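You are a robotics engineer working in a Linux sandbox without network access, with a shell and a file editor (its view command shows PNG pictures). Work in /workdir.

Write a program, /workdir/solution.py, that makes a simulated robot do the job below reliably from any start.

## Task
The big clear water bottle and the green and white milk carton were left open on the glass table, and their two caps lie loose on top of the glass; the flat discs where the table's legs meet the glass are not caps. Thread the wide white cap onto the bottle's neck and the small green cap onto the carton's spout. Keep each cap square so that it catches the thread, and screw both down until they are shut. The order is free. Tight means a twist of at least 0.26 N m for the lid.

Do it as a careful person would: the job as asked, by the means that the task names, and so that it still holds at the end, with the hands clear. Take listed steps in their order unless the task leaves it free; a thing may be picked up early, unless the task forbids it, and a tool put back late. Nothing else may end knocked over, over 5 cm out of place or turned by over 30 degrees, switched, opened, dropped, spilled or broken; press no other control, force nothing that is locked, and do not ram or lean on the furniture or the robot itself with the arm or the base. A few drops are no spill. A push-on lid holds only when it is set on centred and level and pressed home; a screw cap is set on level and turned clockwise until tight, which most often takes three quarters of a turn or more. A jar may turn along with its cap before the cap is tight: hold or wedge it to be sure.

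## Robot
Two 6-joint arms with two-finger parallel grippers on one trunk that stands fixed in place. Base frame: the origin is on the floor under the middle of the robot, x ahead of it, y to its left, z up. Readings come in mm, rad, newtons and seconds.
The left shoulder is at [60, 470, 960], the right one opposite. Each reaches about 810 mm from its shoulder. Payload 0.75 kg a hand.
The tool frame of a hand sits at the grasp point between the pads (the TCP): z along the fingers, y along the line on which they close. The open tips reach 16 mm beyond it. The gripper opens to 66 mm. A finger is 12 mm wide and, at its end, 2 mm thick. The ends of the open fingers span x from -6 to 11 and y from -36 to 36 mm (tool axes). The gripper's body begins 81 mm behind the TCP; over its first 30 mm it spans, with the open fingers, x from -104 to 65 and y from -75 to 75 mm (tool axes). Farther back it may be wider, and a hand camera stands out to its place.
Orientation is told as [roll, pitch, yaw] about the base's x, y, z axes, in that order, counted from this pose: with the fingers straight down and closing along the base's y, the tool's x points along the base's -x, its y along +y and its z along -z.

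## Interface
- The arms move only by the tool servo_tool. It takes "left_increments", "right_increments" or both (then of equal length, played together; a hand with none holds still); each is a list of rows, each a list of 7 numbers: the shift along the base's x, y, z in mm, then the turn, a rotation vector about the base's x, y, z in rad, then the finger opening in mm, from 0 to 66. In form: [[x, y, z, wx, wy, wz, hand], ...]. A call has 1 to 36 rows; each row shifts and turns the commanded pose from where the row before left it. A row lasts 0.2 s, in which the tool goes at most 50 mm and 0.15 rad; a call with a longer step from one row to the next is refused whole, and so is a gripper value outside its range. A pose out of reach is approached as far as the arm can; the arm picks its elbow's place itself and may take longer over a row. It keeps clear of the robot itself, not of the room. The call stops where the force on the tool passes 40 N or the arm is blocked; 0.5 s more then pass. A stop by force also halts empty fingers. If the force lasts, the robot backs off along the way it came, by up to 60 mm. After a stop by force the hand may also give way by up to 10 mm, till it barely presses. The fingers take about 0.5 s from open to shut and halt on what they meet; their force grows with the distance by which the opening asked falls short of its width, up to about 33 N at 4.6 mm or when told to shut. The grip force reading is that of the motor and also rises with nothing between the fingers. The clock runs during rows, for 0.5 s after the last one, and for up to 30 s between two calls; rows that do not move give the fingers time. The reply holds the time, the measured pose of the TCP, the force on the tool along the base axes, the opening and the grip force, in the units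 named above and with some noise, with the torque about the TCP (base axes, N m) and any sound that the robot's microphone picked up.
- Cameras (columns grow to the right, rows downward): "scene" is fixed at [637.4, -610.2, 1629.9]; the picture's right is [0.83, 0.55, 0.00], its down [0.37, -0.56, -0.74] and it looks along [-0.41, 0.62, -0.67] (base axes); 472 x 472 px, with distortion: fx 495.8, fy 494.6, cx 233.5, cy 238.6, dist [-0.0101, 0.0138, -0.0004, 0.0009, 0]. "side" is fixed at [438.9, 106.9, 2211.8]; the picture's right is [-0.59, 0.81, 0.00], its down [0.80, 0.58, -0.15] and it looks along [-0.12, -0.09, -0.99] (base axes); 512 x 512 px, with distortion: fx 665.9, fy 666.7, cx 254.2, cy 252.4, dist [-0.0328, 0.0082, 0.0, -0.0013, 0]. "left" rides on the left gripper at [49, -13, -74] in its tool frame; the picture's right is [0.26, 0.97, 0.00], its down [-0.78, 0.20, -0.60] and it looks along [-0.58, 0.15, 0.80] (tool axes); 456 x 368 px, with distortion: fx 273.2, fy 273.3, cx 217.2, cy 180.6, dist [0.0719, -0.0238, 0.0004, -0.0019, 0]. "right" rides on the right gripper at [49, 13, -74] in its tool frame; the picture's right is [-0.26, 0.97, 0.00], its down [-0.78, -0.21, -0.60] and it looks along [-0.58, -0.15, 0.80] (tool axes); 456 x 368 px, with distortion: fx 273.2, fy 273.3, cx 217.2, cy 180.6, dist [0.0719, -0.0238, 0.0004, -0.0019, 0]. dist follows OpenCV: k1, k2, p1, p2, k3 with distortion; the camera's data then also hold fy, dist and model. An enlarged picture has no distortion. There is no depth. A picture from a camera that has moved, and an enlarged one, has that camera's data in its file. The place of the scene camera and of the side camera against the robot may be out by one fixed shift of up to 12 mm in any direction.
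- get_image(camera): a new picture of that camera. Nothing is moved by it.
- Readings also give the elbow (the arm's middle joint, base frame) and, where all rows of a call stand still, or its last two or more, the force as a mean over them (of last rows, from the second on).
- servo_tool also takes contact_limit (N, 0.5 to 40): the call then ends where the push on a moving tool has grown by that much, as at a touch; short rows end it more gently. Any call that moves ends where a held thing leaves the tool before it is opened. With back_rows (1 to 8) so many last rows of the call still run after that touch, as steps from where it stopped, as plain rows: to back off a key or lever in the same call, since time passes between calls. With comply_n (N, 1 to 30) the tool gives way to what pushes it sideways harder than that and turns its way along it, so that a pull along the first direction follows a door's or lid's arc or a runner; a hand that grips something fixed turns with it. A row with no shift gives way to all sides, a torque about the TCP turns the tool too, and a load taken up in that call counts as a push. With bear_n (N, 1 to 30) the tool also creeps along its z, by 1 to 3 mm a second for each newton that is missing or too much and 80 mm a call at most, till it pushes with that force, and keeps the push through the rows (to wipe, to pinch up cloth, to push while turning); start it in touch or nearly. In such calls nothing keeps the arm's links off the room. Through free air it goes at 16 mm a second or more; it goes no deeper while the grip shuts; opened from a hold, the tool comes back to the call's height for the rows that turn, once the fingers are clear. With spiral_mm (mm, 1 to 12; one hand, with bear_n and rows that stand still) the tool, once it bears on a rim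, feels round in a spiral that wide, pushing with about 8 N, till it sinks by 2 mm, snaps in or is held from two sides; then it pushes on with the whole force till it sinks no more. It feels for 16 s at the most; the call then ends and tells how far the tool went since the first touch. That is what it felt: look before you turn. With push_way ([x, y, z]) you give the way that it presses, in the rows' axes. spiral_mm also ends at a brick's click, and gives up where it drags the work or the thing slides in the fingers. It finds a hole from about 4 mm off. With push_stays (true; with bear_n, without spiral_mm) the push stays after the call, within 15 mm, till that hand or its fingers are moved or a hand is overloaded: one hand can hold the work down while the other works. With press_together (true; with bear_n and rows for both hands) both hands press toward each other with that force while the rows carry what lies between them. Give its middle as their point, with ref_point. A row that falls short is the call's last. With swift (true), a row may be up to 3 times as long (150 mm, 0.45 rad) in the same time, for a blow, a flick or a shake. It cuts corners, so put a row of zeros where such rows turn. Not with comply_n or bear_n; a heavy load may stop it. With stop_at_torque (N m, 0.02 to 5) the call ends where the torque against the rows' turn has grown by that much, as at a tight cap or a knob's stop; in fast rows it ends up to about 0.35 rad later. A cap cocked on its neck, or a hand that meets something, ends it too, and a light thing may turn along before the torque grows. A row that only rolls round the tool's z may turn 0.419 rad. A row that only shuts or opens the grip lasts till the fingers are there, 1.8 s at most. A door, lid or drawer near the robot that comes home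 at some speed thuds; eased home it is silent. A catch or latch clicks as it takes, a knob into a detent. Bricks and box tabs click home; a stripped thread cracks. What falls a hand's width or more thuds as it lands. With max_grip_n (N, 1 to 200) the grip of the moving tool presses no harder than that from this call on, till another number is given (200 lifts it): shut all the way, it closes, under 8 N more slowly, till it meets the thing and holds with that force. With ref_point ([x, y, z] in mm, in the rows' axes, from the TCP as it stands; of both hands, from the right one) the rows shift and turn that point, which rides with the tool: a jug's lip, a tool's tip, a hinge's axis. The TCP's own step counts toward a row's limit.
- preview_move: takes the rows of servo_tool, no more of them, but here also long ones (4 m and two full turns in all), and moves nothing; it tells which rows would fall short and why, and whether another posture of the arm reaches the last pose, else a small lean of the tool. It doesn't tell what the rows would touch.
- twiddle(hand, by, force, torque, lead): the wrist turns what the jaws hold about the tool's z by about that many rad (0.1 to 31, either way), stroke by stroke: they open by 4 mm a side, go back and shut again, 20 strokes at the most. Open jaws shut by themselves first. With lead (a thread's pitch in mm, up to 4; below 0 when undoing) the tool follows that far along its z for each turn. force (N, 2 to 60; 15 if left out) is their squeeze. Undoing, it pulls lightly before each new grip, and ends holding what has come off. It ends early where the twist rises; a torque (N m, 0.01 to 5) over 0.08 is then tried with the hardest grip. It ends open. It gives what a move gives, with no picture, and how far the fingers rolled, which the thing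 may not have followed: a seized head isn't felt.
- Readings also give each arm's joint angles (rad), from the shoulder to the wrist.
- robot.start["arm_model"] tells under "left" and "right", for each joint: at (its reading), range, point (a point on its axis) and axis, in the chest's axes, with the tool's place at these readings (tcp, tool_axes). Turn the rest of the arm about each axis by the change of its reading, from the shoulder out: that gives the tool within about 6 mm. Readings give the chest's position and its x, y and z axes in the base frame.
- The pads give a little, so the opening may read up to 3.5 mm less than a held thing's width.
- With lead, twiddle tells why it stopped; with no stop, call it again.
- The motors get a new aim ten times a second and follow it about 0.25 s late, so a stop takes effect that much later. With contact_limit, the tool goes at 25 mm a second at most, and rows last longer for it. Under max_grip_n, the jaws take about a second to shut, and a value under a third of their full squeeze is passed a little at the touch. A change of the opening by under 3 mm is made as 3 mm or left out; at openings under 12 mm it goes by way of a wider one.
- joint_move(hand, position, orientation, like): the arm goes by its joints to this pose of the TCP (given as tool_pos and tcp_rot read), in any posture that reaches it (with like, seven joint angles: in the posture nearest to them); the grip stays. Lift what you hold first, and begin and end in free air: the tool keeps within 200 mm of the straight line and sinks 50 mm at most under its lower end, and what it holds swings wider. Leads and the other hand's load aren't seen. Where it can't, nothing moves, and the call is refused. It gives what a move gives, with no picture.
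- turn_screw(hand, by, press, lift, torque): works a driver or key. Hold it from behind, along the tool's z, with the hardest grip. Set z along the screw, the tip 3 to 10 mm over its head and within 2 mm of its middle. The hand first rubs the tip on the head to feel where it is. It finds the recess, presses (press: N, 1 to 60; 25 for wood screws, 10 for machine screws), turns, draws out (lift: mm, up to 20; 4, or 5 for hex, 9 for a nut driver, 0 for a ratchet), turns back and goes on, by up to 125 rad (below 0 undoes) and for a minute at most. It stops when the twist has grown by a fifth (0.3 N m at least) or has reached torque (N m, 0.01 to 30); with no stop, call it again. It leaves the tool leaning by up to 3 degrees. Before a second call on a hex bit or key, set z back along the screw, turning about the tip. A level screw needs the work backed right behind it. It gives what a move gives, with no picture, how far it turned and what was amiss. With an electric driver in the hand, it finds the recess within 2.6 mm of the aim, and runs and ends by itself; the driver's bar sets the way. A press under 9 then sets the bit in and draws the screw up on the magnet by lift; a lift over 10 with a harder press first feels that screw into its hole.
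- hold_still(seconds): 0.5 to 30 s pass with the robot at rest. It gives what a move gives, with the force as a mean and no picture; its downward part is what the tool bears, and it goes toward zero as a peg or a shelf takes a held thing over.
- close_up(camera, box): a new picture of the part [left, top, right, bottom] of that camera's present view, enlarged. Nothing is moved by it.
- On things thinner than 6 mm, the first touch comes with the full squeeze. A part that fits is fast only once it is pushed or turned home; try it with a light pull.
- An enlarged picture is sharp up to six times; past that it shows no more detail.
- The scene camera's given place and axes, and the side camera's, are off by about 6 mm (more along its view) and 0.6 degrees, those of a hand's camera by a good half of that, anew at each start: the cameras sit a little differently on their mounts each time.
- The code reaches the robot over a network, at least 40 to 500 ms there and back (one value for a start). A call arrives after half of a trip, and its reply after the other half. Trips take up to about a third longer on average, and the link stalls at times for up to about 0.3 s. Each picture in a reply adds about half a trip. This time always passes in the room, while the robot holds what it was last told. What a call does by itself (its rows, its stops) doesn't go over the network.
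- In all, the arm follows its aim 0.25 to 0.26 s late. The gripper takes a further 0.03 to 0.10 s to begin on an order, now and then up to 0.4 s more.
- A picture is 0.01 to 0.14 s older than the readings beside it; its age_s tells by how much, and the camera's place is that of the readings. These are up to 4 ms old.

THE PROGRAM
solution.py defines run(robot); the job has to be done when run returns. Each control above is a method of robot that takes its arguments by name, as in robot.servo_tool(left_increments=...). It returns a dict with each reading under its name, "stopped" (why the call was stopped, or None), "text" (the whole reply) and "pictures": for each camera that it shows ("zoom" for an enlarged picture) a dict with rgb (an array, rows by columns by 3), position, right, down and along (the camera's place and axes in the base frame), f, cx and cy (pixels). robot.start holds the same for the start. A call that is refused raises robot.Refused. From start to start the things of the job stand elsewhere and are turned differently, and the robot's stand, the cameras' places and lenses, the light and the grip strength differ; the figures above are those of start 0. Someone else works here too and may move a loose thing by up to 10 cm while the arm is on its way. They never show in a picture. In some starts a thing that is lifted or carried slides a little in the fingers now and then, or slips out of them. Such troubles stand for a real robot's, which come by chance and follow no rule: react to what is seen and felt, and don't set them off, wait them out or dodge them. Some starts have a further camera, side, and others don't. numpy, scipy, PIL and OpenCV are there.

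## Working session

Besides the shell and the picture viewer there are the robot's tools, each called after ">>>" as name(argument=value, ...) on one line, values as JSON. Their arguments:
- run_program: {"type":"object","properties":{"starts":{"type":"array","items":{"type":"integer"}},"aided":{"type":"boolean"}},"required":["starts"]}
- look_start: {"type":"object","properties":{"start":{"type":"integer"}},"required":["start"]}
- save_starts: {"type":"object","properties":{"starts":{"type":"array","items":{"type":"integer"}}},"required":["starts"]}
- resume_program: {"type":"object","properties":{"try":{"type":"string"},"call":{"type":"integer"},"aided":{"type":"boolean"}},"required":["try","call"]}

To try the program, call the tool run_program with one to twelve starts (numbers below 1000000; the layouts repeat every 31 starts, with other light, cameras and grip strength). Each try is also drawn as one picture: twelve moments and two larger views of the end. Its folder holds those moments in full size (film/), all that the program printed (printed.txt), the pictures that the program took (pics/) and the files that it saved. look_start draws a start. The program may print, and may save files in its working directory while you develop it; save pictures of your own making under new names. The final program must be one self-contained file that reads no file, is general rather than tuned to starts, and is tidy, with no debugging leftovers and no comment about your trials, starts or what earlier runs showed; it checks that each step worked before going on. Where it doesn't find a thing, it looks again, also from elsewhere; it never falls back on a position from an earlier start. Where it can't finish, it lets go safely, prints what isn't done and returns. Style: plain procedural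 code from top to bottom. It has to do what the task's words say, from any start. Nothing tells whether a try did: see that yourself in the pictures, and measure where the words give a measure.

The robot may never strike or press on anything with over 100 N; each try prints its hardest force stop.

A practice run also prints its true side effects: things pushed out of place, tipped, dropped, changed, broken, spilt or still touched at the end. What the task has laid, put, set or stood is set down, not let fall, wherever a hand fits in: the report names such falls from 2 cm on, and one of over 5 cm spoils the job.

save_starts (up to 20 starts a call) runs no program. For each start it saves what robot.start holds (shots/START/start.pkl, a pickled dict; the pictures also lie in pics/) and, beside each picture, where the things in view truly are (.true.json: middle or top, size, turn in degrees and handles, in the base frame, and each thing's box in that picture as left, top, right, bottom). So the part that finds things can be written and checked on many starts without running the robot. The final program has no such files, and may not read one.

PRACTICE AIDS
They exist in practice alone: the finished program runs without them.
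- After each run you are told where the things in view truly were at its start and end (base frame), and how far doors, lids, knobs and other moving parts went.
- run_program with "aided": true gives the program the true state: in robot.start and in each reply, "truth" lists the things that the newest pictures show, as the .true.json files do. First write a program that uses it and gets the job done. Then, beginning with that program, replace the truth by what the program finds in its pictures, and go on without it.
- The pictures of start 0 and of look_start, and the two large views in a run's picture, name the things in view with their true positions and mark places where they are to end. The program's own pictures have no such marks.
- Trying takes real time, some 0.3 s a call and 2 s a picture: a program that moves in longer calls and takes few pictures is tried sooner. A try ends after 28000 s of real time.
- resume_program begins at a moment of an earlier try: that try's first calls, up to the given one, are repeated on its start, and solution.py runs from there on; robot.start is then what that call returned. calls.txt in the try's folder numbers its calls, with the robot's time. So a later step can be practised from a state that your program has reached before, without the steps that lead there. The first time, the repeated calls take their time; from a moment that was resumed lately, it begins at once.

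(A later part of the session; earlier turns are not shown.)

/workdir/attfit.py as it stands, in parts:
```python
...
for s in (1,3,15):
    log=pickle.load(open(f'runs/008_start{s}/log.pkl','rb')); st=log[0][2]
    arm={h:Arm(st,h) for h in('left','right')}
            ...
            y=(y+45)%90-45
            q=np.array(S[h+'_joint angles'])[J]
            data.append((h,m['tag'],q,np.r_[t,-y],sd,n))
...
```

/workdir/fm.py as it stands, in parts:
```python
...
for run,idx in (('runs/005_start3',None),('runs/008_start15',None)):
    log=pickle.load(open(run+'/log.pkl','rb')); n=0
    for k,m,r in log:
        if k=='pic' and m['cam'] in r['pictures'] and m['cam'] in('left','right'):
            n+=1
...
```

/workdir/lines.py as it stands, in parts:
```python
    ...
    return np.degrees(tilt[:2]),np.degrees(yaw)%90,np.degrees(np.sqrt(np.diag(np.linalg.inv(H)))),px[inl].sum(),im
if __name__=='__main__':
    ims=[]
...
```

View /workdir/v/a.png

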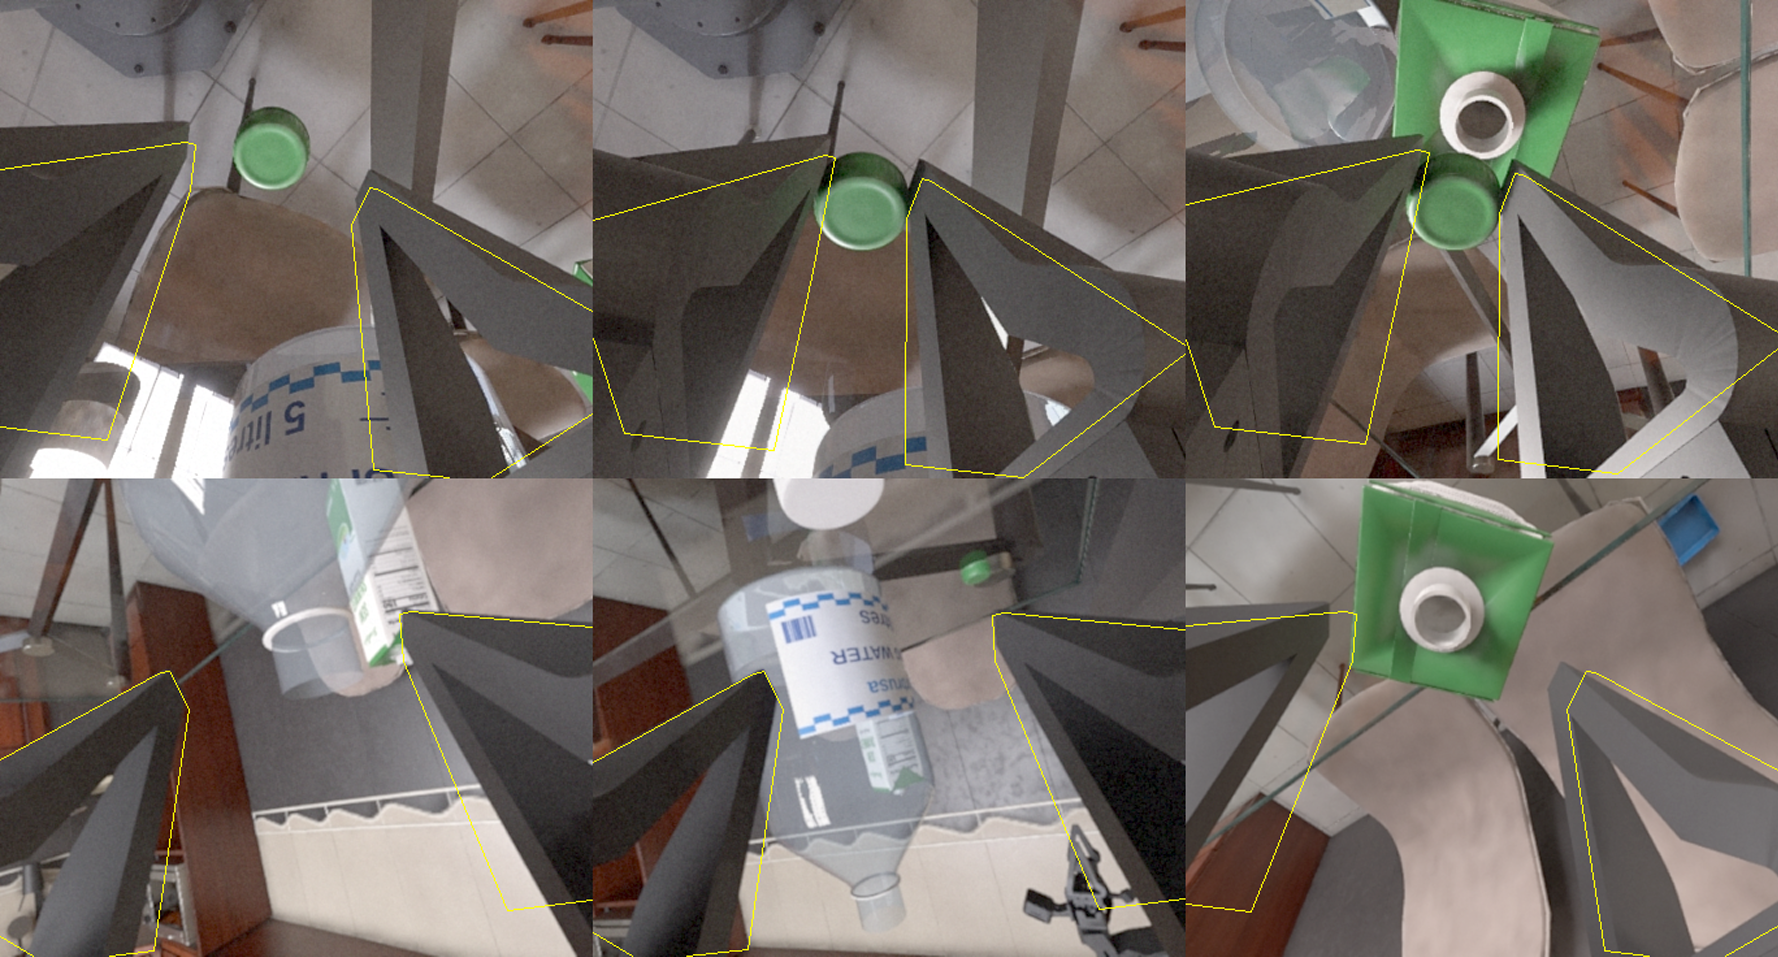

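```bash
mkdir -p /workdir/src; cd /workdir; cat > src/1_geometry.py <<'E'
# ---------------------------------------------------------------- geometry and kinematics

def rotation(vector):
    return cv2.Rodrigues(np.asarray(vector, float))[0]


def rotation_vector(matrix):
    return Rotation.from_matrix(matrix).as_rotvec()


def pose(position, matrix):
    result = np.eye(4)
    result[:3, :3], result[:3, 3] = matrix, position
    return result


def carried(frame, points):
    """Points given in a frame, in the axes that the frame itself is given in."""
    return np.asarray(points, float) @ frame[:3, :3].T + frame[:3, 3]


def shifted(frame, shift):
    return pose(frame[:3, 3] + shift, frame[:3, :3])


def heading(azimuth):
    return np.array([np.cos(azimuth), np.sin(azimuth), 0.0])


def tool_pose(position, azimuth, lean, roll=0.0):
    """The tool with its fingers leaning from straight down toward the azimuth."""
    return pose(position, rotation(UP * azimuth) @ rotation([0, -lean, 0]) @ FINGERS_DOWN @ rotation(UP * roll))


def forward(arm, angles):
    """The tool's pose and the axes and places of the joints at these joint angles."""
    frame, axes, places = np.eye(4), [], []
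    for axis, point, change in zip(arm["axes"], arm["points"], angles - arm["at"]):
        axes.append(frame[:3, :3] @ axis)
        places.append(carried(frame, point))
        turn = rotation(axis * change)
        frame = frame @ pose(point - turn @ point, turn)
    return frame @ arm["tool"], np.array(axes), np.array(places)


def inverse(arm, goal, guess):
    """The joint angles nearest to the guess that give this pose, and by how many mm they miss it."""
    angles = np.array(guess, float)
    scale = np.array([1, 1, 1, 200, 200, 200.0])
    for _ in range(40):
        tool, axes, places = forward(arm, angles)
        miss = scale * np.r_[goal[:3, 3] - tool[:3, 3], rotation_vector(goal[:3, :3] @ tool[:3, :3].T)]
        size = np.linalg.norm(miss)
        if size < 0.005:
            break
        slope = scale[:, None] * np.vstack([np.cross(axes, tool[:3, 3] - places).T, axes.T])
        step = np.linalg.solve(slope.T @ slope + 10 * (0.1 + size) * np.eye(6), slope.T @ miss)
        angles = angles + step * min(1.0, 0.5 / np.abs(step).max())
        angles[2] = max(angles[2], STRETCHED)
    return angles, size


def make_arm(start, name):
    model = start["arm_model"][name]
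    chest = np.array(start["chest position"])
    axes = np.array(model["axis"])[JOINTS]
    arm = {
        "name": name,
        "side": 1 if name == "left" else -1,
        "at": np.array(model["at"])[JOINTS],
        "axes": axes / np.linalg.norm(axes, axis=1)[:, None],
        "points": np.array(model["point"])[JOINTS] + chest,
        "limits": np.array(model["range"])[JOINTS],
        "tool": pose(model["tcp"] + chest, Rotation.from_matrix(np.array(model["tool_axes"]).T).as_matrix()),
        "error": np.zeros(len(ERROR_SPREAD)),
        "way": np.zeros(6),
        "opening": WIDE_OPEN,
        "views": [],
        "sightings": [],
    }
    arm["mount"] = np.linalg.inv(read_pose(start, arm)) @ camera_pose(start["pictures"][name])
    return arm


def read_pose(reply, arm):
    turn = Rotation.from_euler("xyz", reply[arm["name"] + "_tcp_rot"]).as_matrix()
    return pose(reply[arm["name"] + "_tool_pos"], turn @ FINGERS_DOWN)


def camera_pose(picture):
    axes = np.array([picture["right"], picture["down"], picture["along"]]).T
    return pose(picture["position"], Rotation.from_matrix(axes).as_matrix())


def true_tool(arm, angles, error=None):
    """Where the tool truly is at these joint readings."""
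    return forward(arm, angles + (arm["error"] if error is None else error)[:6])[0]


def true_camera(arm, angles, error=None):
    error = arm["error"] if error is None else error
    return true_tool(arm, angles, error) @ pose(error[9:12], rotation(error[6:9])) @ arm["mount"]


E
cat > src/0_head.py <<'E'
import cv2
import numpy as np
from scipy.spatial.transform import Rotation

DEG = np.pi / 180
UP = np.array([0.0, 0.0, 1.0])
FINGERS_DOWN = np.diag([-1.0, 1.0, -1.0])
JOINTS = [0, 1, 3, 4, 5, 6]
STRETCHED = 0.25
WIDE_OPEN = 66.0
ERROR_SPREAD = np.r_[np.array([1.2, 0.7, 0.7, 2.5, 2.0, 2.5]) * DEG, [0.3 * DEG] * 3, [2.5] * 3]
FINGER = np.array([(x, y, 17) for x in (-7, 7) for y in (0, 3)] + [(x, y, -52) for x in (-18, 25) for y in (0, 35)])


E
cat > src/2_vision.py <<'E'
# ---------------------------------------------------------------- pictures

def project(view, points):
    """Pixels of points in the base frame; points behind the camera go far outside the picture."""
    local = (np.asarray(points, float) - view["pose"][:3, 3]) @ view["pose"][:3, :3]
    depth = np.maximum(local[..., 2], 1e-3)
    x, y = local[..., 0] / depth, local[..., 1] / depth
    k1, k2, p1, p2, _ = view["dist"]
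    square = np.minimum(x * x + y * y, 1.5)
    radial = 1 + k1 * square + k2 * square ** 2
    x, y = x * (radial + 2 * p1 * y + 2 * p2 * x) + p2 * square, y * (radial + 2 * p2 * x + 2 * p1 * y) + p1 * square
    return np.clip(np.stack([view["cx"] + view["f"] * x, view["cy"] + view["fy"] * y], -1), -1e4, 1e4)


def rays(view, pixels):
    """Unit rays through pixels, in the camera's axes."""
    lens = np.array([[view["f"], 0, view["cx"]], [0, view["fy"], view["cy"]], [0, 0, 1]])
    flat = cv2.undistortPoints(np.asarray(pixels, float).reshape(-1, 1, 2), lens, view["dist"]).reshape(-1, 2)
    result = np.c_[flat, np.ones(len(flat))]
    return result / np.linalg.norm(result, axis=1)[:, None]


def sample(image, pixels, outside=np.nan):
    pixels = np.asarray(pixels, np.float32)
    return cv2.remap(image, pixels[..., 0], pixels[..., 1], cv2.INTER_LINEAR,
                     borderMode=cv2.BORDER_CONSTANT, borderValue=outside)


def make_view(picture, arm=None, reply=None):
    """A picture with its camera's best known pose, its colour measures and the part that the fingers leave free."""
    view = {key: picture[key] for key in ("rgb", "f", "cx", "cy")}
    view["fy"] = picture.get("fy", picture["f"])
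    view["dist"] = np.array(picture.get("dist", np.zeros(5)), float)
    view["pose"] = camera_pose(picture)
    rgb = cv2.GaussianBlur(picture["rgb"].astype(np.float32), (0, 0), 0.7)
    view["white"] = np.log(rgb.min(2) + 12)
    view["green"] = np.log(rgb[..., 1] + 12) - np.log((rgb[..., 0] + rgb[..., 2]) / 2 + 12)
    view["not green"] = -view["green"]
    view["free"] = np.ones(rgb.shape[:2], np.float32)
    if arm:
        tool = view["pose"] @ np.linalg.inv(arm["mount"])
        view["angles"] = inverse(arm, tool, np.array(reply[arm["name"] + "_joint angles"])[JOINTS])[0]
        view["pose"] = true_camera(arm, view["angles"])
        for side in (1, -1):
            finger = (FINGER + [0, reply[arm["name"] + "_width"] / 2, 0]) * [1, side, 1]
            corners = project(view, carried(true_tool(arm, view["angles"]), finger))
            cv2.fillConvexPoly(view["free"], cv2.convexHull(corners.astype(np.int32)), 0.0)
    return view


def straight_edges(view):
    """For each straight edge, the normal of the plane through it and the camera, and its length in pixels."""
    grey = np.log(view["rgb"].astype(np.float32).mean(2) + 8)
    grey = np.clip(128 + 250 * (grey - cv2.GaussianBlur(grey, (0, 0), 12)), 0, 255).astype(np.uint8)
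    found = cv2.createLineSegmentDetector(cv2.LSD_REFINE_STD, 0.8, 0.6, 1.5).detect(grey)[0]
    if found is None:
        return np.zeros((0, 3)), np.zeros(0)
    ends = found.reshape(-1, 2, 2)
    length = np.linalg.norm(ends[:, 0] - ends[:, 1], axis=1)
    free = cv2.erode(view["free"], np.ones((25, 25)))
    normals = np.cross(rays(view, ends[:, 0]), rays(view, ends[:, 1]))
    keep = (length > 16) & (sample(free, ends.mean(1)[None], 0.0)[0] > 0.5)
    return normals[keep] / np.linalg.norm(normals[keep], axis=1)[:, None], length[keep]


def outline(view, centre, axis, circles, count=90):
    """Points along the outline of a stack of circles, and the outward directions there in the picture."""
    across = np.cross(axis, [0.0, 1.0, 0.0])
    across /= np.linalg.norm(across)
    turn = np.linspace(0, 2 * np.pi, 120, endpoint=False)[:, None]
    ring = np.cos(turn) * across + np.sin(turn) * np.cross(axis, across)
    points = np.vstack([centre + radius * ring + height * axis for radius, height in circles])
    pixels = project(view, points)
    order = cv2.convexHull(pixels.astype(np.float32), returnPoints=False).ravel()
    order = np.r_[order, order[0]]
    steps = np.diff(pixels[order], axis=0)
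    along = np.r_[0, np.cumsum(np.linalg.norm(steps, axis=1))]
    places = (np.arange(count) + 0.5) / count * along[-1]
    spots = np.stack([np.interp(places, along, points[order, k]) for k in range(3)], 1)
    tangent = steps[np.clip(np.searchsorted(along, places) - 1, 0, len(steps) - 1)]
    return spots, tangent[:, ::-1] * [1, -1] / (np.linalg.norm(tangent, axis=1)[:, None] + 1e-9)


def edge_profiles(view, shape, centre, axis, steps, blur):
    """The shape's outline points, and how steeply its colour measure falls off at steps (mm) across each."""
    scale = view["f"] / max((centre - view["pose"][:3, 3]) @ view["pose"][:3, 2], 20.0)
    gap = max(blur * scale, 0.7)
    all_points, all_normals, falls = [], [], []
    for circles, measure, sign in shape["outlines"]:
        points, normals = outline(view, centre, axis, circles)
        image = cv2.GaussianBlur(view[measure], (0, 0), 0.6 * gap)
        image[view["free"] < 0.5] = np.nan
        pixels = project(view, points)[:, None] + (steps * scale)[None, :, None] * normals[:, None]
        falls.append(sign * (sample(image, pixels - gap * normals[:, None]) - sample(image, pixels + gap * normals[:, None])))
        all_points.append(points)
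        all_normals.append(normals)
    return np.vstack(all_points), np.vstack(all_normals), np.vstack(falls), scale


def fit_shape(view, shape, centre, axis=UP, reach=3.0, lean_spread=0.0):
    """Fit a round thing's outlines to the picture's edges, from a guess that is good to about `reach` mm.

    Gives its centre, the centre's information matrix, its axis, and which share of its outline matched.
    """
    guess, lean, first_axis = np.array(centre, float), np.zeros(3), axis
    centre = guess.copy()
    prior = np.diag([1 / (3 * reach) ** 2] * 3 + [1 / max(lean_spread, 1e-5) ** 2] * 3)
    for width in (reach, reach / 2, 1.0, 0.7, 0.7):
        steps = np.linspace(-1.5 * width, 1.5 * width, 61)
        points, normals, falls, scale = edge_profiles(view, shape, centre, axis, steps, max(0.12 * width, 0.2))
        seen = ~np.isnan(falls[:, 30])
        falls = np.nan_to_num(falls)
        peaks = np.zeros_like(falls)
        peaks[:, 1:-1] = (falls[:, 1:-1] > falls[:, :-2]) & (falls[:, 1:-1] >= falls[:, 2:])
        peaks *= np.tanh(np.maximum(falls - 0.02, 0) / 0.15) * falls / (falls.max(1, keepdims=True) + 1e-6)
        moves = [np.broadcast_to(way, points.shape) for way in np.eye(3)] + [np.cross(way, points - centre) for way in np.eye(3)]
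        slope = np.stack([((project(view, points + 0.01 * move) - project(view, points)) * normals).sum(1) for move in moves], 1)
        slope /= 0.01 * scale
        change, noise = np.zeros(6), max(0.25 * width, 0.7 / scale)
        for spread in noise * np.array([3, 2, 1.5, 1, 1, 1]):
            weight = peaks * np.exp(-0.5 * ((steps - (slope @ change)[:, None]) / spread) ** 2)
            best = weight.argmax(1)
            weight = weight.max(1)
            information = slope.T @ (slope * weight[:, None]) / (3 * noise) ** 2 + prior
            change = np.linalg.solve(information, slope.T @ (weight * steps[best]) / (3 * noise) ** 2 - prior @ np.r_[centre - guess, lean])
        centre, lean = centre + change[:3], lean + change[3:]
        axis = rotation(lean) @ first_axis
    return {"centre": centre, "axis": axis, "information": np.linalg.inv(np.linalg.inv(information)[:3, :3]),
            "match": (weight > 0.2).sum() / max(seen.sum(), 1), "seen": seen.mean(),
            "debug": (points, normals, steps[best] - slope @ change, weight, scale)}


E
cat > build.sh <<'E'
#!/bin/bash
cd /workdir; cat src/[0-9]_*.py > core.py
E
chmod +x build.sh; ./build.sh
cat > cal0.py <<'E'
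from core import *
import pickle,sys
np.set_printoptions(precision=2,suppress=True,linewidth=170)
def coarse_attitude(arm,views,room):
    base,slope,weight=[],[],[]
    for v in views:
        n,l=v['edges']; n=n@true_camera(arm,v['angles'],np.zeros(12))[:3,:3].T
        ax=forward(arm,v['angles'])[1]
        for d in room.T:
            k=np.abs(n@d)<10*DEG
            base.append(n[k]@d); slope.append(np.cross(n[k],d)@ax.T); weight.append(l[k])
    base,slope,weight=np.concatenate(base),np.vstack(slope),np.concatenate(weight)
    sp=ERROR_SPREAD[:6]
    x=np.random.default_rng(0).normal(size=(300,6))*sp
    outer=(slope[:,:,None]*slope[:,None,:]).reshape(-1,36)
    for s in np.repeat([1.5,1.0,0.7,0.5,0.35],5)*DEG:
        r=base+x@slope.T; w=weight/100*np.exp(-0.5*(r/s)**2)
        x=np.linalg.solve((w@outer).reshape(-1,6,6)/s**2+np.diag(sp**-2.),-((w*base)@slope/s**2)[...,None])[...,0]
    sc=w.sum(1)-0.1*((x/sp)**2).sum(1)
    return x[sc.argmax()],sc
def load(run):
    log=pickle.load(open(run+'/log.pkl','rb')); st=log[0][2]
    arms={h:make_arm(st,h) for h in('left','right')}
    return log,st,arms
if __name__=='__main__':
  for s in (1,3,15):
    log,st,arms=load(f'runs/008_start{s}')
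    for h,arm in arms.items():
        views=[]
        for k,m,r in log:
            if k=='pic' and m['cam']==h and h in r['pictures']:
                v=make_view(r['pictures'][h],arm,m['state']); v['edges']=straight_edges(v); views.append(v)
        for n in (3,5,len(views)):
            x,sc=coarse_attitude(arm,views[:n],np.eye(3)); print(s,h,n,x/DEG,sc.max(),(sc>0.97*sc.max()).mean())
E
time python3 cal0.py
```

```text
1 left 3 [-0.18  0.    0.    1.03  1.08  3.86] 39.60957486142804 0.6366666666666667
1 left 5 [-0.35  0.    0.    1.42  1.07  3.78] 57.85529269389051 0.6533333333333333
1 left 18 [-1.14 -0.   -0.    1.41  0.28  2.88] 207.53727539156304 0.63
1 right 3 [-1.11 -0.12 -0.12  3.54 -1.11 -2.94] 22.434238537535695 0.9666666666666667
1 right 5 [-0.66 -0.41 -0.41  3.47 -0.48 -2.61] 39.608462150843174 0.9133333333333333
1 right 16 [-0.35 -0.41 -0.41  3.21 -0.38 -2.26] 172.04591957769907 0.9933333333333333
3 left 3 [0.24 0.03 0.03 3.05 0.51 1.31] 28.216896086476506 0.92
3 left 5 [0.45 0.02 0.02 3.04 0.27 1.48] 42.201727178271604 0.9733333333333334
3 left 18 [0.63 0.05 0.05 3.08 0.21 1.62] 139.8441044177908 0.9466666666666667
3 right 3 [-0.19 -0.1  -0.1   1.28 -0.83  1.19] 31.717721041969796 0.9966666666666667
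3 right 5 [-0.1  -0.36 -0.36  1.12 -0.55  1.2 ] 56.84478829128047 1.0
3 right 16 [ 0.19 -0.25 -0.25  0.95 -0.86  1.44] 209.79152817285666 0.9733333333333334
15 left 3 [-0.62  0.07  0.07  4.01  0.62  2.94] 34.36107599758149 0.6533333333333333
15 left 5 [-0.75  0.06  0.06  3.99  0.72  2.82] 52.67999296362819 0.79
15 left 18 [-1.19 -0.01 -0.01  3.95  0.72  2.32] 224.23359329546352 0.73
15 right 3 [0.24 0.25 0.25 0.06 2.11 2.81] 26.188250245836553 1.0
15 right 5 [ 0.13 -0.16 -0.16  0.    2.64  2.64] 46.14271127683682 0.99
15 right 16 [ 0.41 -0.08 -0.08 -0.21  2.74  2.92] 191.7132567194259 0.9933333333333333
real	0m4.302s
user	0m5.326s
sys	0m0.256s
```

```bash
cd /workdir && ls && ls src runs && cat build.sh && cat src/0_head.py src/1_geometry.py src/2_vision.py
```

```text
__pycache__
att.pkl
attfit.py
attfit2.py
build.sh
cal0.py
core.py
dev.py
fm.py
jerr.py
jtau.py
kin.py
lines.py
pics
pics.py
runs
sheet.py
shots
solution.py
src
start0
tab.py
v
zs.py
runs:
003_start0
004_start3
005_start3
006_start3
007_start3
008_start1
008_start15
008_start3

src:
0_head.py
1_geometry.py
2_vision.py
#!/bin/bash
cd /workdir; cat src/[0-9]_*.py > core.py
import cv2
import numpy as np
from scipy.spatial.transform import Rotation

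DEG = np.pi / 180
UP = np.array([0.0, 0.0, 1.0])
FINGERS_DOWN = np.diag([-1.0, 1.0, -1.0])
JOINTS = [0, 1, 3, 4, 5, 6]
STRETCHED = 0.25
WIDE_OPEN = 66.0
ERROR_SPREAD = np.r_[np.array([1.2, 0.7, 0.7, 2.5, 2.0, 2.5]) * DEG, [0.3 * DEG] * 3, [2.5] * 3]
FINGER = np.array([(x, y, 17) for x in (-7, 7) for y in (0, 3)] + [(x, y, -52) for x in (-18, 25) for y in (0, 35)])


# ---------------------------------------------------------------- geometry and kinematics

def rotation(vector):
    return cv2.Rodrigues(np.asarray(vector, float))[0]


def rotation_vector(matrix):
    return Rotation.from_matrix(matrix).as_rotvec()


def pose(position, matrix):
    result = np.eye(4)
    result[:3, :3], result[:3, 3] = matrix, position
    return result


def carried(frame, points):
    """Points given in a frame, in the axes that the frame itself is given in."""
    return np.asarray(points, float) @ frame[:3, :3].T + frame[:3, 3]


def shifted(frame, shift):
    return pose(frame[:3, 3] + shift, frame[:3, :3])


def heading(azimuth):
    return np.array([np.cos(azimuth), np.sin(azimuth), 0.0])


def tool_pose(position, azimuth, lean, roll=0.0):
    """The tool with its fingers leaning from straight down toward the azimuth."""
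    return pose(position, rotation(UP * azimuth) @ rotation([0, -lean, 0]) @ FINGERS_DOWN @ rotation(UP * roll))


def forward(arm, angles):
    """The tool's pose and the axes and places of the joints at these joint angles."""
    frame, axes, places = np.eye(4), [], []
    for axis, point, change in zip(arm["axes"], arm["points"], angles - arm["at"]):
        axes.append(frame[:3, :3] @ axis)
        places.append(carried(frame, point))
        turn = rotation(axis * change)
        frame = frame @ pose(point - turn @ point, turn)
    return frame @ arm["tool"], np.array(axes), np.array(places)


def inverse(arm, goal, guess):
    """The joint angles nearest to the guess that give this pose, and by how many mm they miss it."""
    angles = np.array(guess, float)
    scale = np.array([1, 1, 1, 200, 200, 200.0])
    for _ in range(40):
        tool, axes, places = forward(arm, angles)
        miss = scale * np.r_[goal[:3, 3] - tool[:3, 3], rotation_vector(goal[:3, :3] @ tool[:3, :3].T)]
        size = np.linalg.norm(miss)
        if size < 0.005:
            break
        slope = scale[:, None] * np.vstack([np.cross(axes, tool[:3, 3] - places).T, axes.T])
        step = np.linalg.solve(slope.T @ slope + 10 * (0.1 + size) * np.eye(6), slope.T @ miss)
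        angles = angles + step * min(1.0, 0.5 / np.abs(step).max())
        angles[2] = max(angles[2], STRETCHED)
    return angles, size


def make_arm(start, name):
    model = start["arm_model"][name]
    chest = np.array(start["chest position"])
    axes = np.array(model["axis"])[JOINTS]
    arm = {
        "name": name,
        "side": 1 if name == "left" else -1,
        "at": np.array(model["at"])[JOINTS],
        "axes": axes / np.linalg.norm(axes, axis=1)[:, None],
        "points": np.array(model["point"])[JOINTS] + chest,
        "limits": np.array(model["range"])[JOINTS],
        "tool": pose(model["tcp"] + chest, Rotation.from_matrix(np.array(model["tool_axes"]).T).as_matrix()),
        "error": np.zeros(len(ERROR_SPREAD)),
        "way": np.zeros(6),
        "opening": WIDE_OPEN,
        "views": [],
        "sightings": [],
    }
    arm["mount"] = np.linalg.inv(read_pose(start, arm)) @ camera_pose(start["pictures"][name])
    return arm


def read_pose(reply, arm):
    turn = Rotation.from_euler("xyz", reply[arm["name"] + "_tcp_rot"]).as_matrix()
    return pose(reply[arm["name"] + "_tool_pos"], turn @ FINGERS_DOWN)


def camera_pose(picture):
    axes = np.array([picture["right"], picture["down"], picture["along"]]).T
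    return pose(picture["position"], Rotation.from_matrix(axes).as_matrix())


def true_tool(arm, angles, error=None):
    """Where the tool truly is at these joint readings."""
    return forward(arm, angles + (arm["error"] if error is None else error)[:6])[0]


def true_camera(arm, angles, error=None):
    error = arm["error"] if error is None else error
    return true_tool(arm, angles, error) @ pose(error[9:12], rotation(error[6:9])) @ arm["mount"]


# ---------------------------------------------------------------- pictures

def project(view, points):
    """Pixels of points in the base frame; points behind the camera go far outside the picture."""
    local = (np.asarray(points, float) - view["pose"][:3, 3]) @ view["pose"][:3, :3]
    depth = np.maximum(local[..., 2], 1e-3)
    x, y = local[..., 0] / depth, local[..., 1] / depth
    k1, k2, p1, p2, _ = view["dist"]
    square = np.minimum(x * x + y * y, 1.5)
    radial = 1 + k1 * square + k2 * square ** 2
    x, y = x * (radial + 2 * p1 * y + 2 * p2 * x) + p2 * square, y * (radial + 2 * p2 * x + 2 * p1 * y) + p1 * square
    return np.clip(np.stack([view["cx"] + view["f"] * x, view["cy"] + view["fy"] * y], -1), -1e4, 1e4)


def rays(view, pixels):
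    """Unit rays through pixels, in the camera's axes."""
    lens = np.array([[view["f"], 0, view["cx"]], [0, view["fy"], view["cy"]], [0, 0, 1]])
    flat = cv2.undistortPoints(np.asarray(pixels, float).reshape(-1, 1, 2), lens, view["dist"]).reshape(-1, 2)
    result = np.c_[flat, np.ones(len(flat))]
    return result / np.linalg.norm(result, axis=1)[:, None]


def sample(image, pixels, outside=np.nan):
    pixels = np.asarray(pixels, np.float32)
    return cv2.remap(image, pixels[..., 0], pixels[..., 1], cv2.INTER_LINEAR,
                     borderMode=cv2.BORDER_CONSTANT, borderValue=outside)


def make_view(picture, arm=None, reply=None):
    """A picture with its camera's best known pose, its colour measures and the part that the fingers leave free."""
    view = {key: picture[key] for key in ("rgb", "f", "cx", "cy")}
    view["fy"] = picture.get("fy", picture["f"])
    view["dist"] = np.array(picture.get("dist", np.zeros(5)), float)
    view["pose"] = camera_pose(picture)
    rgb = cv2.GaussianBlur(picture["rgb"].astype(np.float32), (0, 0), 0.7)
    view["white"] = np.log(rgb.min(2) + 12)
    view["green"] = np.log(rgb[..., 1] + 12) - np.log((rgb[..., 0] + rgb[..., 2]) / 2 + 12)
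    view["not green"] = -view["green"]
    view["free"] = np.ones(rgb.shape[:2], np.float32)
    if arm:
        tool = view["pose"] @ np.linalg.inv(arm["mount"])
        view["angles"] = inverse(arm, tool, np.array(reply[arm["name"] + "_joint angles"])[JOINTS])[0]
        view["pose"] = true_camera(arm, view["angles"])
        for side in (1, -1):
            finger = (FINGER + [0, reply[arm["name"] + "_width"] / 2, 0]) * [1, side, 1]
            corners = project(view, carried(true_tool(arm, view["angles"]), finger))
            cv2.fillConvexPoly(view["free"], cv2.convexHull(corners.astype(np.int32)), 0.0)
    return view


def straight_edges(view):
    """For each straight edge, the normal of the plane through it and the camera, and its length in pixels."""
    grey = np.log(view["rgb"].astype(np.float32).mean(2) + 8)
    grey = np.clip(128 + 250 * (grey - cv2.GaussianBlur(grey, (0, 0), 12)), 0, 255).astype(np.uint8)
    found = cv2.createLineSegmentDetector(cv2.LSD_REFINE_STD, 0.8, 0.6, 1.5).detect(grey)[0]
    if found is None:
        return np.zeros((0, 3)), np.zeros(0)
    ends = found.reshape(-1, 2, 2)
    length = np.linalg.norm(ends[:, 0] - ends[:, 1], axis=1)
    free = cv2.erode(view["free"], np.ones((25, 25)))
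    normals = np.cross(rays(view, ends[:, 0]), rays(view, ends[:, 1]))
    keep = (length > 16) & (sample(free, ends.mean(1)[None], 0.0)[0] > 0.5)
    return normals[keep] / np.linalg.norm(normals[keep], axis=1)[:, None], length[keep]


def outline(view, centre, axis, circles, count=90):
    """Points along the outline of a stack of circles, and the outward directions there in the picture."""
    across = np.cross(axis, [0.0, 1.0, 0.0])
    across /= np.linalg.norm(across)
    turn = np.linspace(0, 2 * np.pi, 120, endpoint=False)[:, None]
    ring = np.cos(turn) * across + np.sin(turn) * np.cross(axis, across)
    points = np.vstack([centre + radius * ring + height * axis for radius, height in circles])
    pixels = project(view, points)
    order = cv2.convexHull(pixels.astype(np.float32), returnPoints=False).ravel()
    order = np.r_[order, order[0]]
    steps = np.diff(pixels[order], axis=0)
    along = np.r_[0, np.cumsum(np.linalg.norm(steps, axis=1))]
    places = (np.arange(count) + 0.5) / count * along[-1]
    spots = np.stack([np.interp(places, along, points[order, k]) for k in range(3)], 1)
    tangent = steps[np.clip(np.searchsorted(along, places) - 1, 0, len(steps) - 1)]
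    return spots, tangent[:, ::-1] * [1, -1] / (np.linalg.norm(tangent, axis=1)[:, None] + 1e-9)


def edge_profiles(view, shape, centre, axis, steps, blur):
    """The shape's outline points, and how steeply its colour measure falls off at steps (mm) across each."""
    scale = view["f"] / max((centre - view["pose"][:3, 3]) @ view["pose"][:3, 2], 20.0)
    gap = max(blur * scale, 0.7)
    all_points, all_normals, falls = [], [], []
    for circles, measure, sign in shape["outlines"]:
        points, normals = outline(view, centre, axis, circles)
        image = cv2.GaussianBlur(view[measure], (0, 0), 0.6 * gap)
        image[view["free"] < 0.5] = np.nan
        pixels = project(view, points)[:, None] + (steps * scale)[None, :, None] * normals[:, None]
        falls.append(sign * (sample(image, pixels - gap * normals[:, None]) - sample(image, pixels + gap * normals[:, None])))
        all_points.append(points)
        all_normals.append(normals)
    return np.vstack(all_points), np.vstack(all_normals), np.vstack(falls), scale


def fit_shape(view, shape, centre, axis=UP, reach=3.0, lean_spread=0.0):
    """Fit a round thing's outlines to the picture's edges, from a guess that is good to about `reach` mm.

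    Gives its centre, the centre's information matrix, its axis, and which share of its outline matched.
    """
    guess, lean, first_axis = np.array(centre, float), np.zeros(3), axis
    centre = guess.copy()
    prior = np.diag([1 / (3 * reach) ** 2] * 3 + [1 / max(lean_spread, 1e-5) ** 2] * 3)
    for width in (reach, reach / 2, 1.0, 0.7, 0.7):
        steps = np.linspace(-1.5 * width, 1.5 * width, 61)
        points, normals, falls, scale = edge_profiles(view, shape, centre, axis, steps, max(0.12 * width, 0.2))
        seen = ~np.isnan(falls[:, 30])
        falls = np.nan_to_num(falls)
        peaks = np.zeros_like(falls)
        peaks[:, 1:-1] = (falls[:, 1:-1] > falls[:, :-2]) & (falls[:, 1:-1] >= falls[:, 2:])
        peaks *= np.tanh(np.maximum(falls - 0.02, 0) / 0.15) * falls / (falls.max(1, keepdims=True) + 1e-6)
        moves = [np.broadcast_to(way, points.shape) for way in np.eye(3)] + [np.cross(way, points - centre) for way in np.eye(3)]
        slope = np.stack([((project(view, points + 0.01 * move) - project(view, points)) * normals).sum(1) for move in moves], 1)
        slope /= 0.01 * scale
        change, noise = np.zeros(6), max(0.25 * width, 0.7 / scale)
        for spread in noise * np.array([3, 2, 1.5, 1, 1, 1]):
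            weight = peaks * np.exp(-0.5 * ((steps - (slope @ change)[:, None]) / spread) ** 2)
            best = weight.argmax(1)
            weight = weight.max(1)
            information = slope.T @ (slope * weight[:, None]) / (3 * noise) ** 2 + prior
            change = np.linalg.solve(information, slope.T @ (weight * steps[best]) / (3 * noise) ** 2 - prior @ np.r_[centre - guess, lean])
        centre, lean = centre + change[:3], lean + change[3:]
        axis = rotation(lean) @ first_axis
    return {"centre": centre, "axis": axis, "information": np.linalg.inv(np.linalg.inv(information)[:3, :3]),
            "match": (weight > 0.2).sum() / max(seen.sum(), 1), "seen": seen.mean(),
            "debug": (points, normals, steps[best] - slope @ change, weight, scale)}
```

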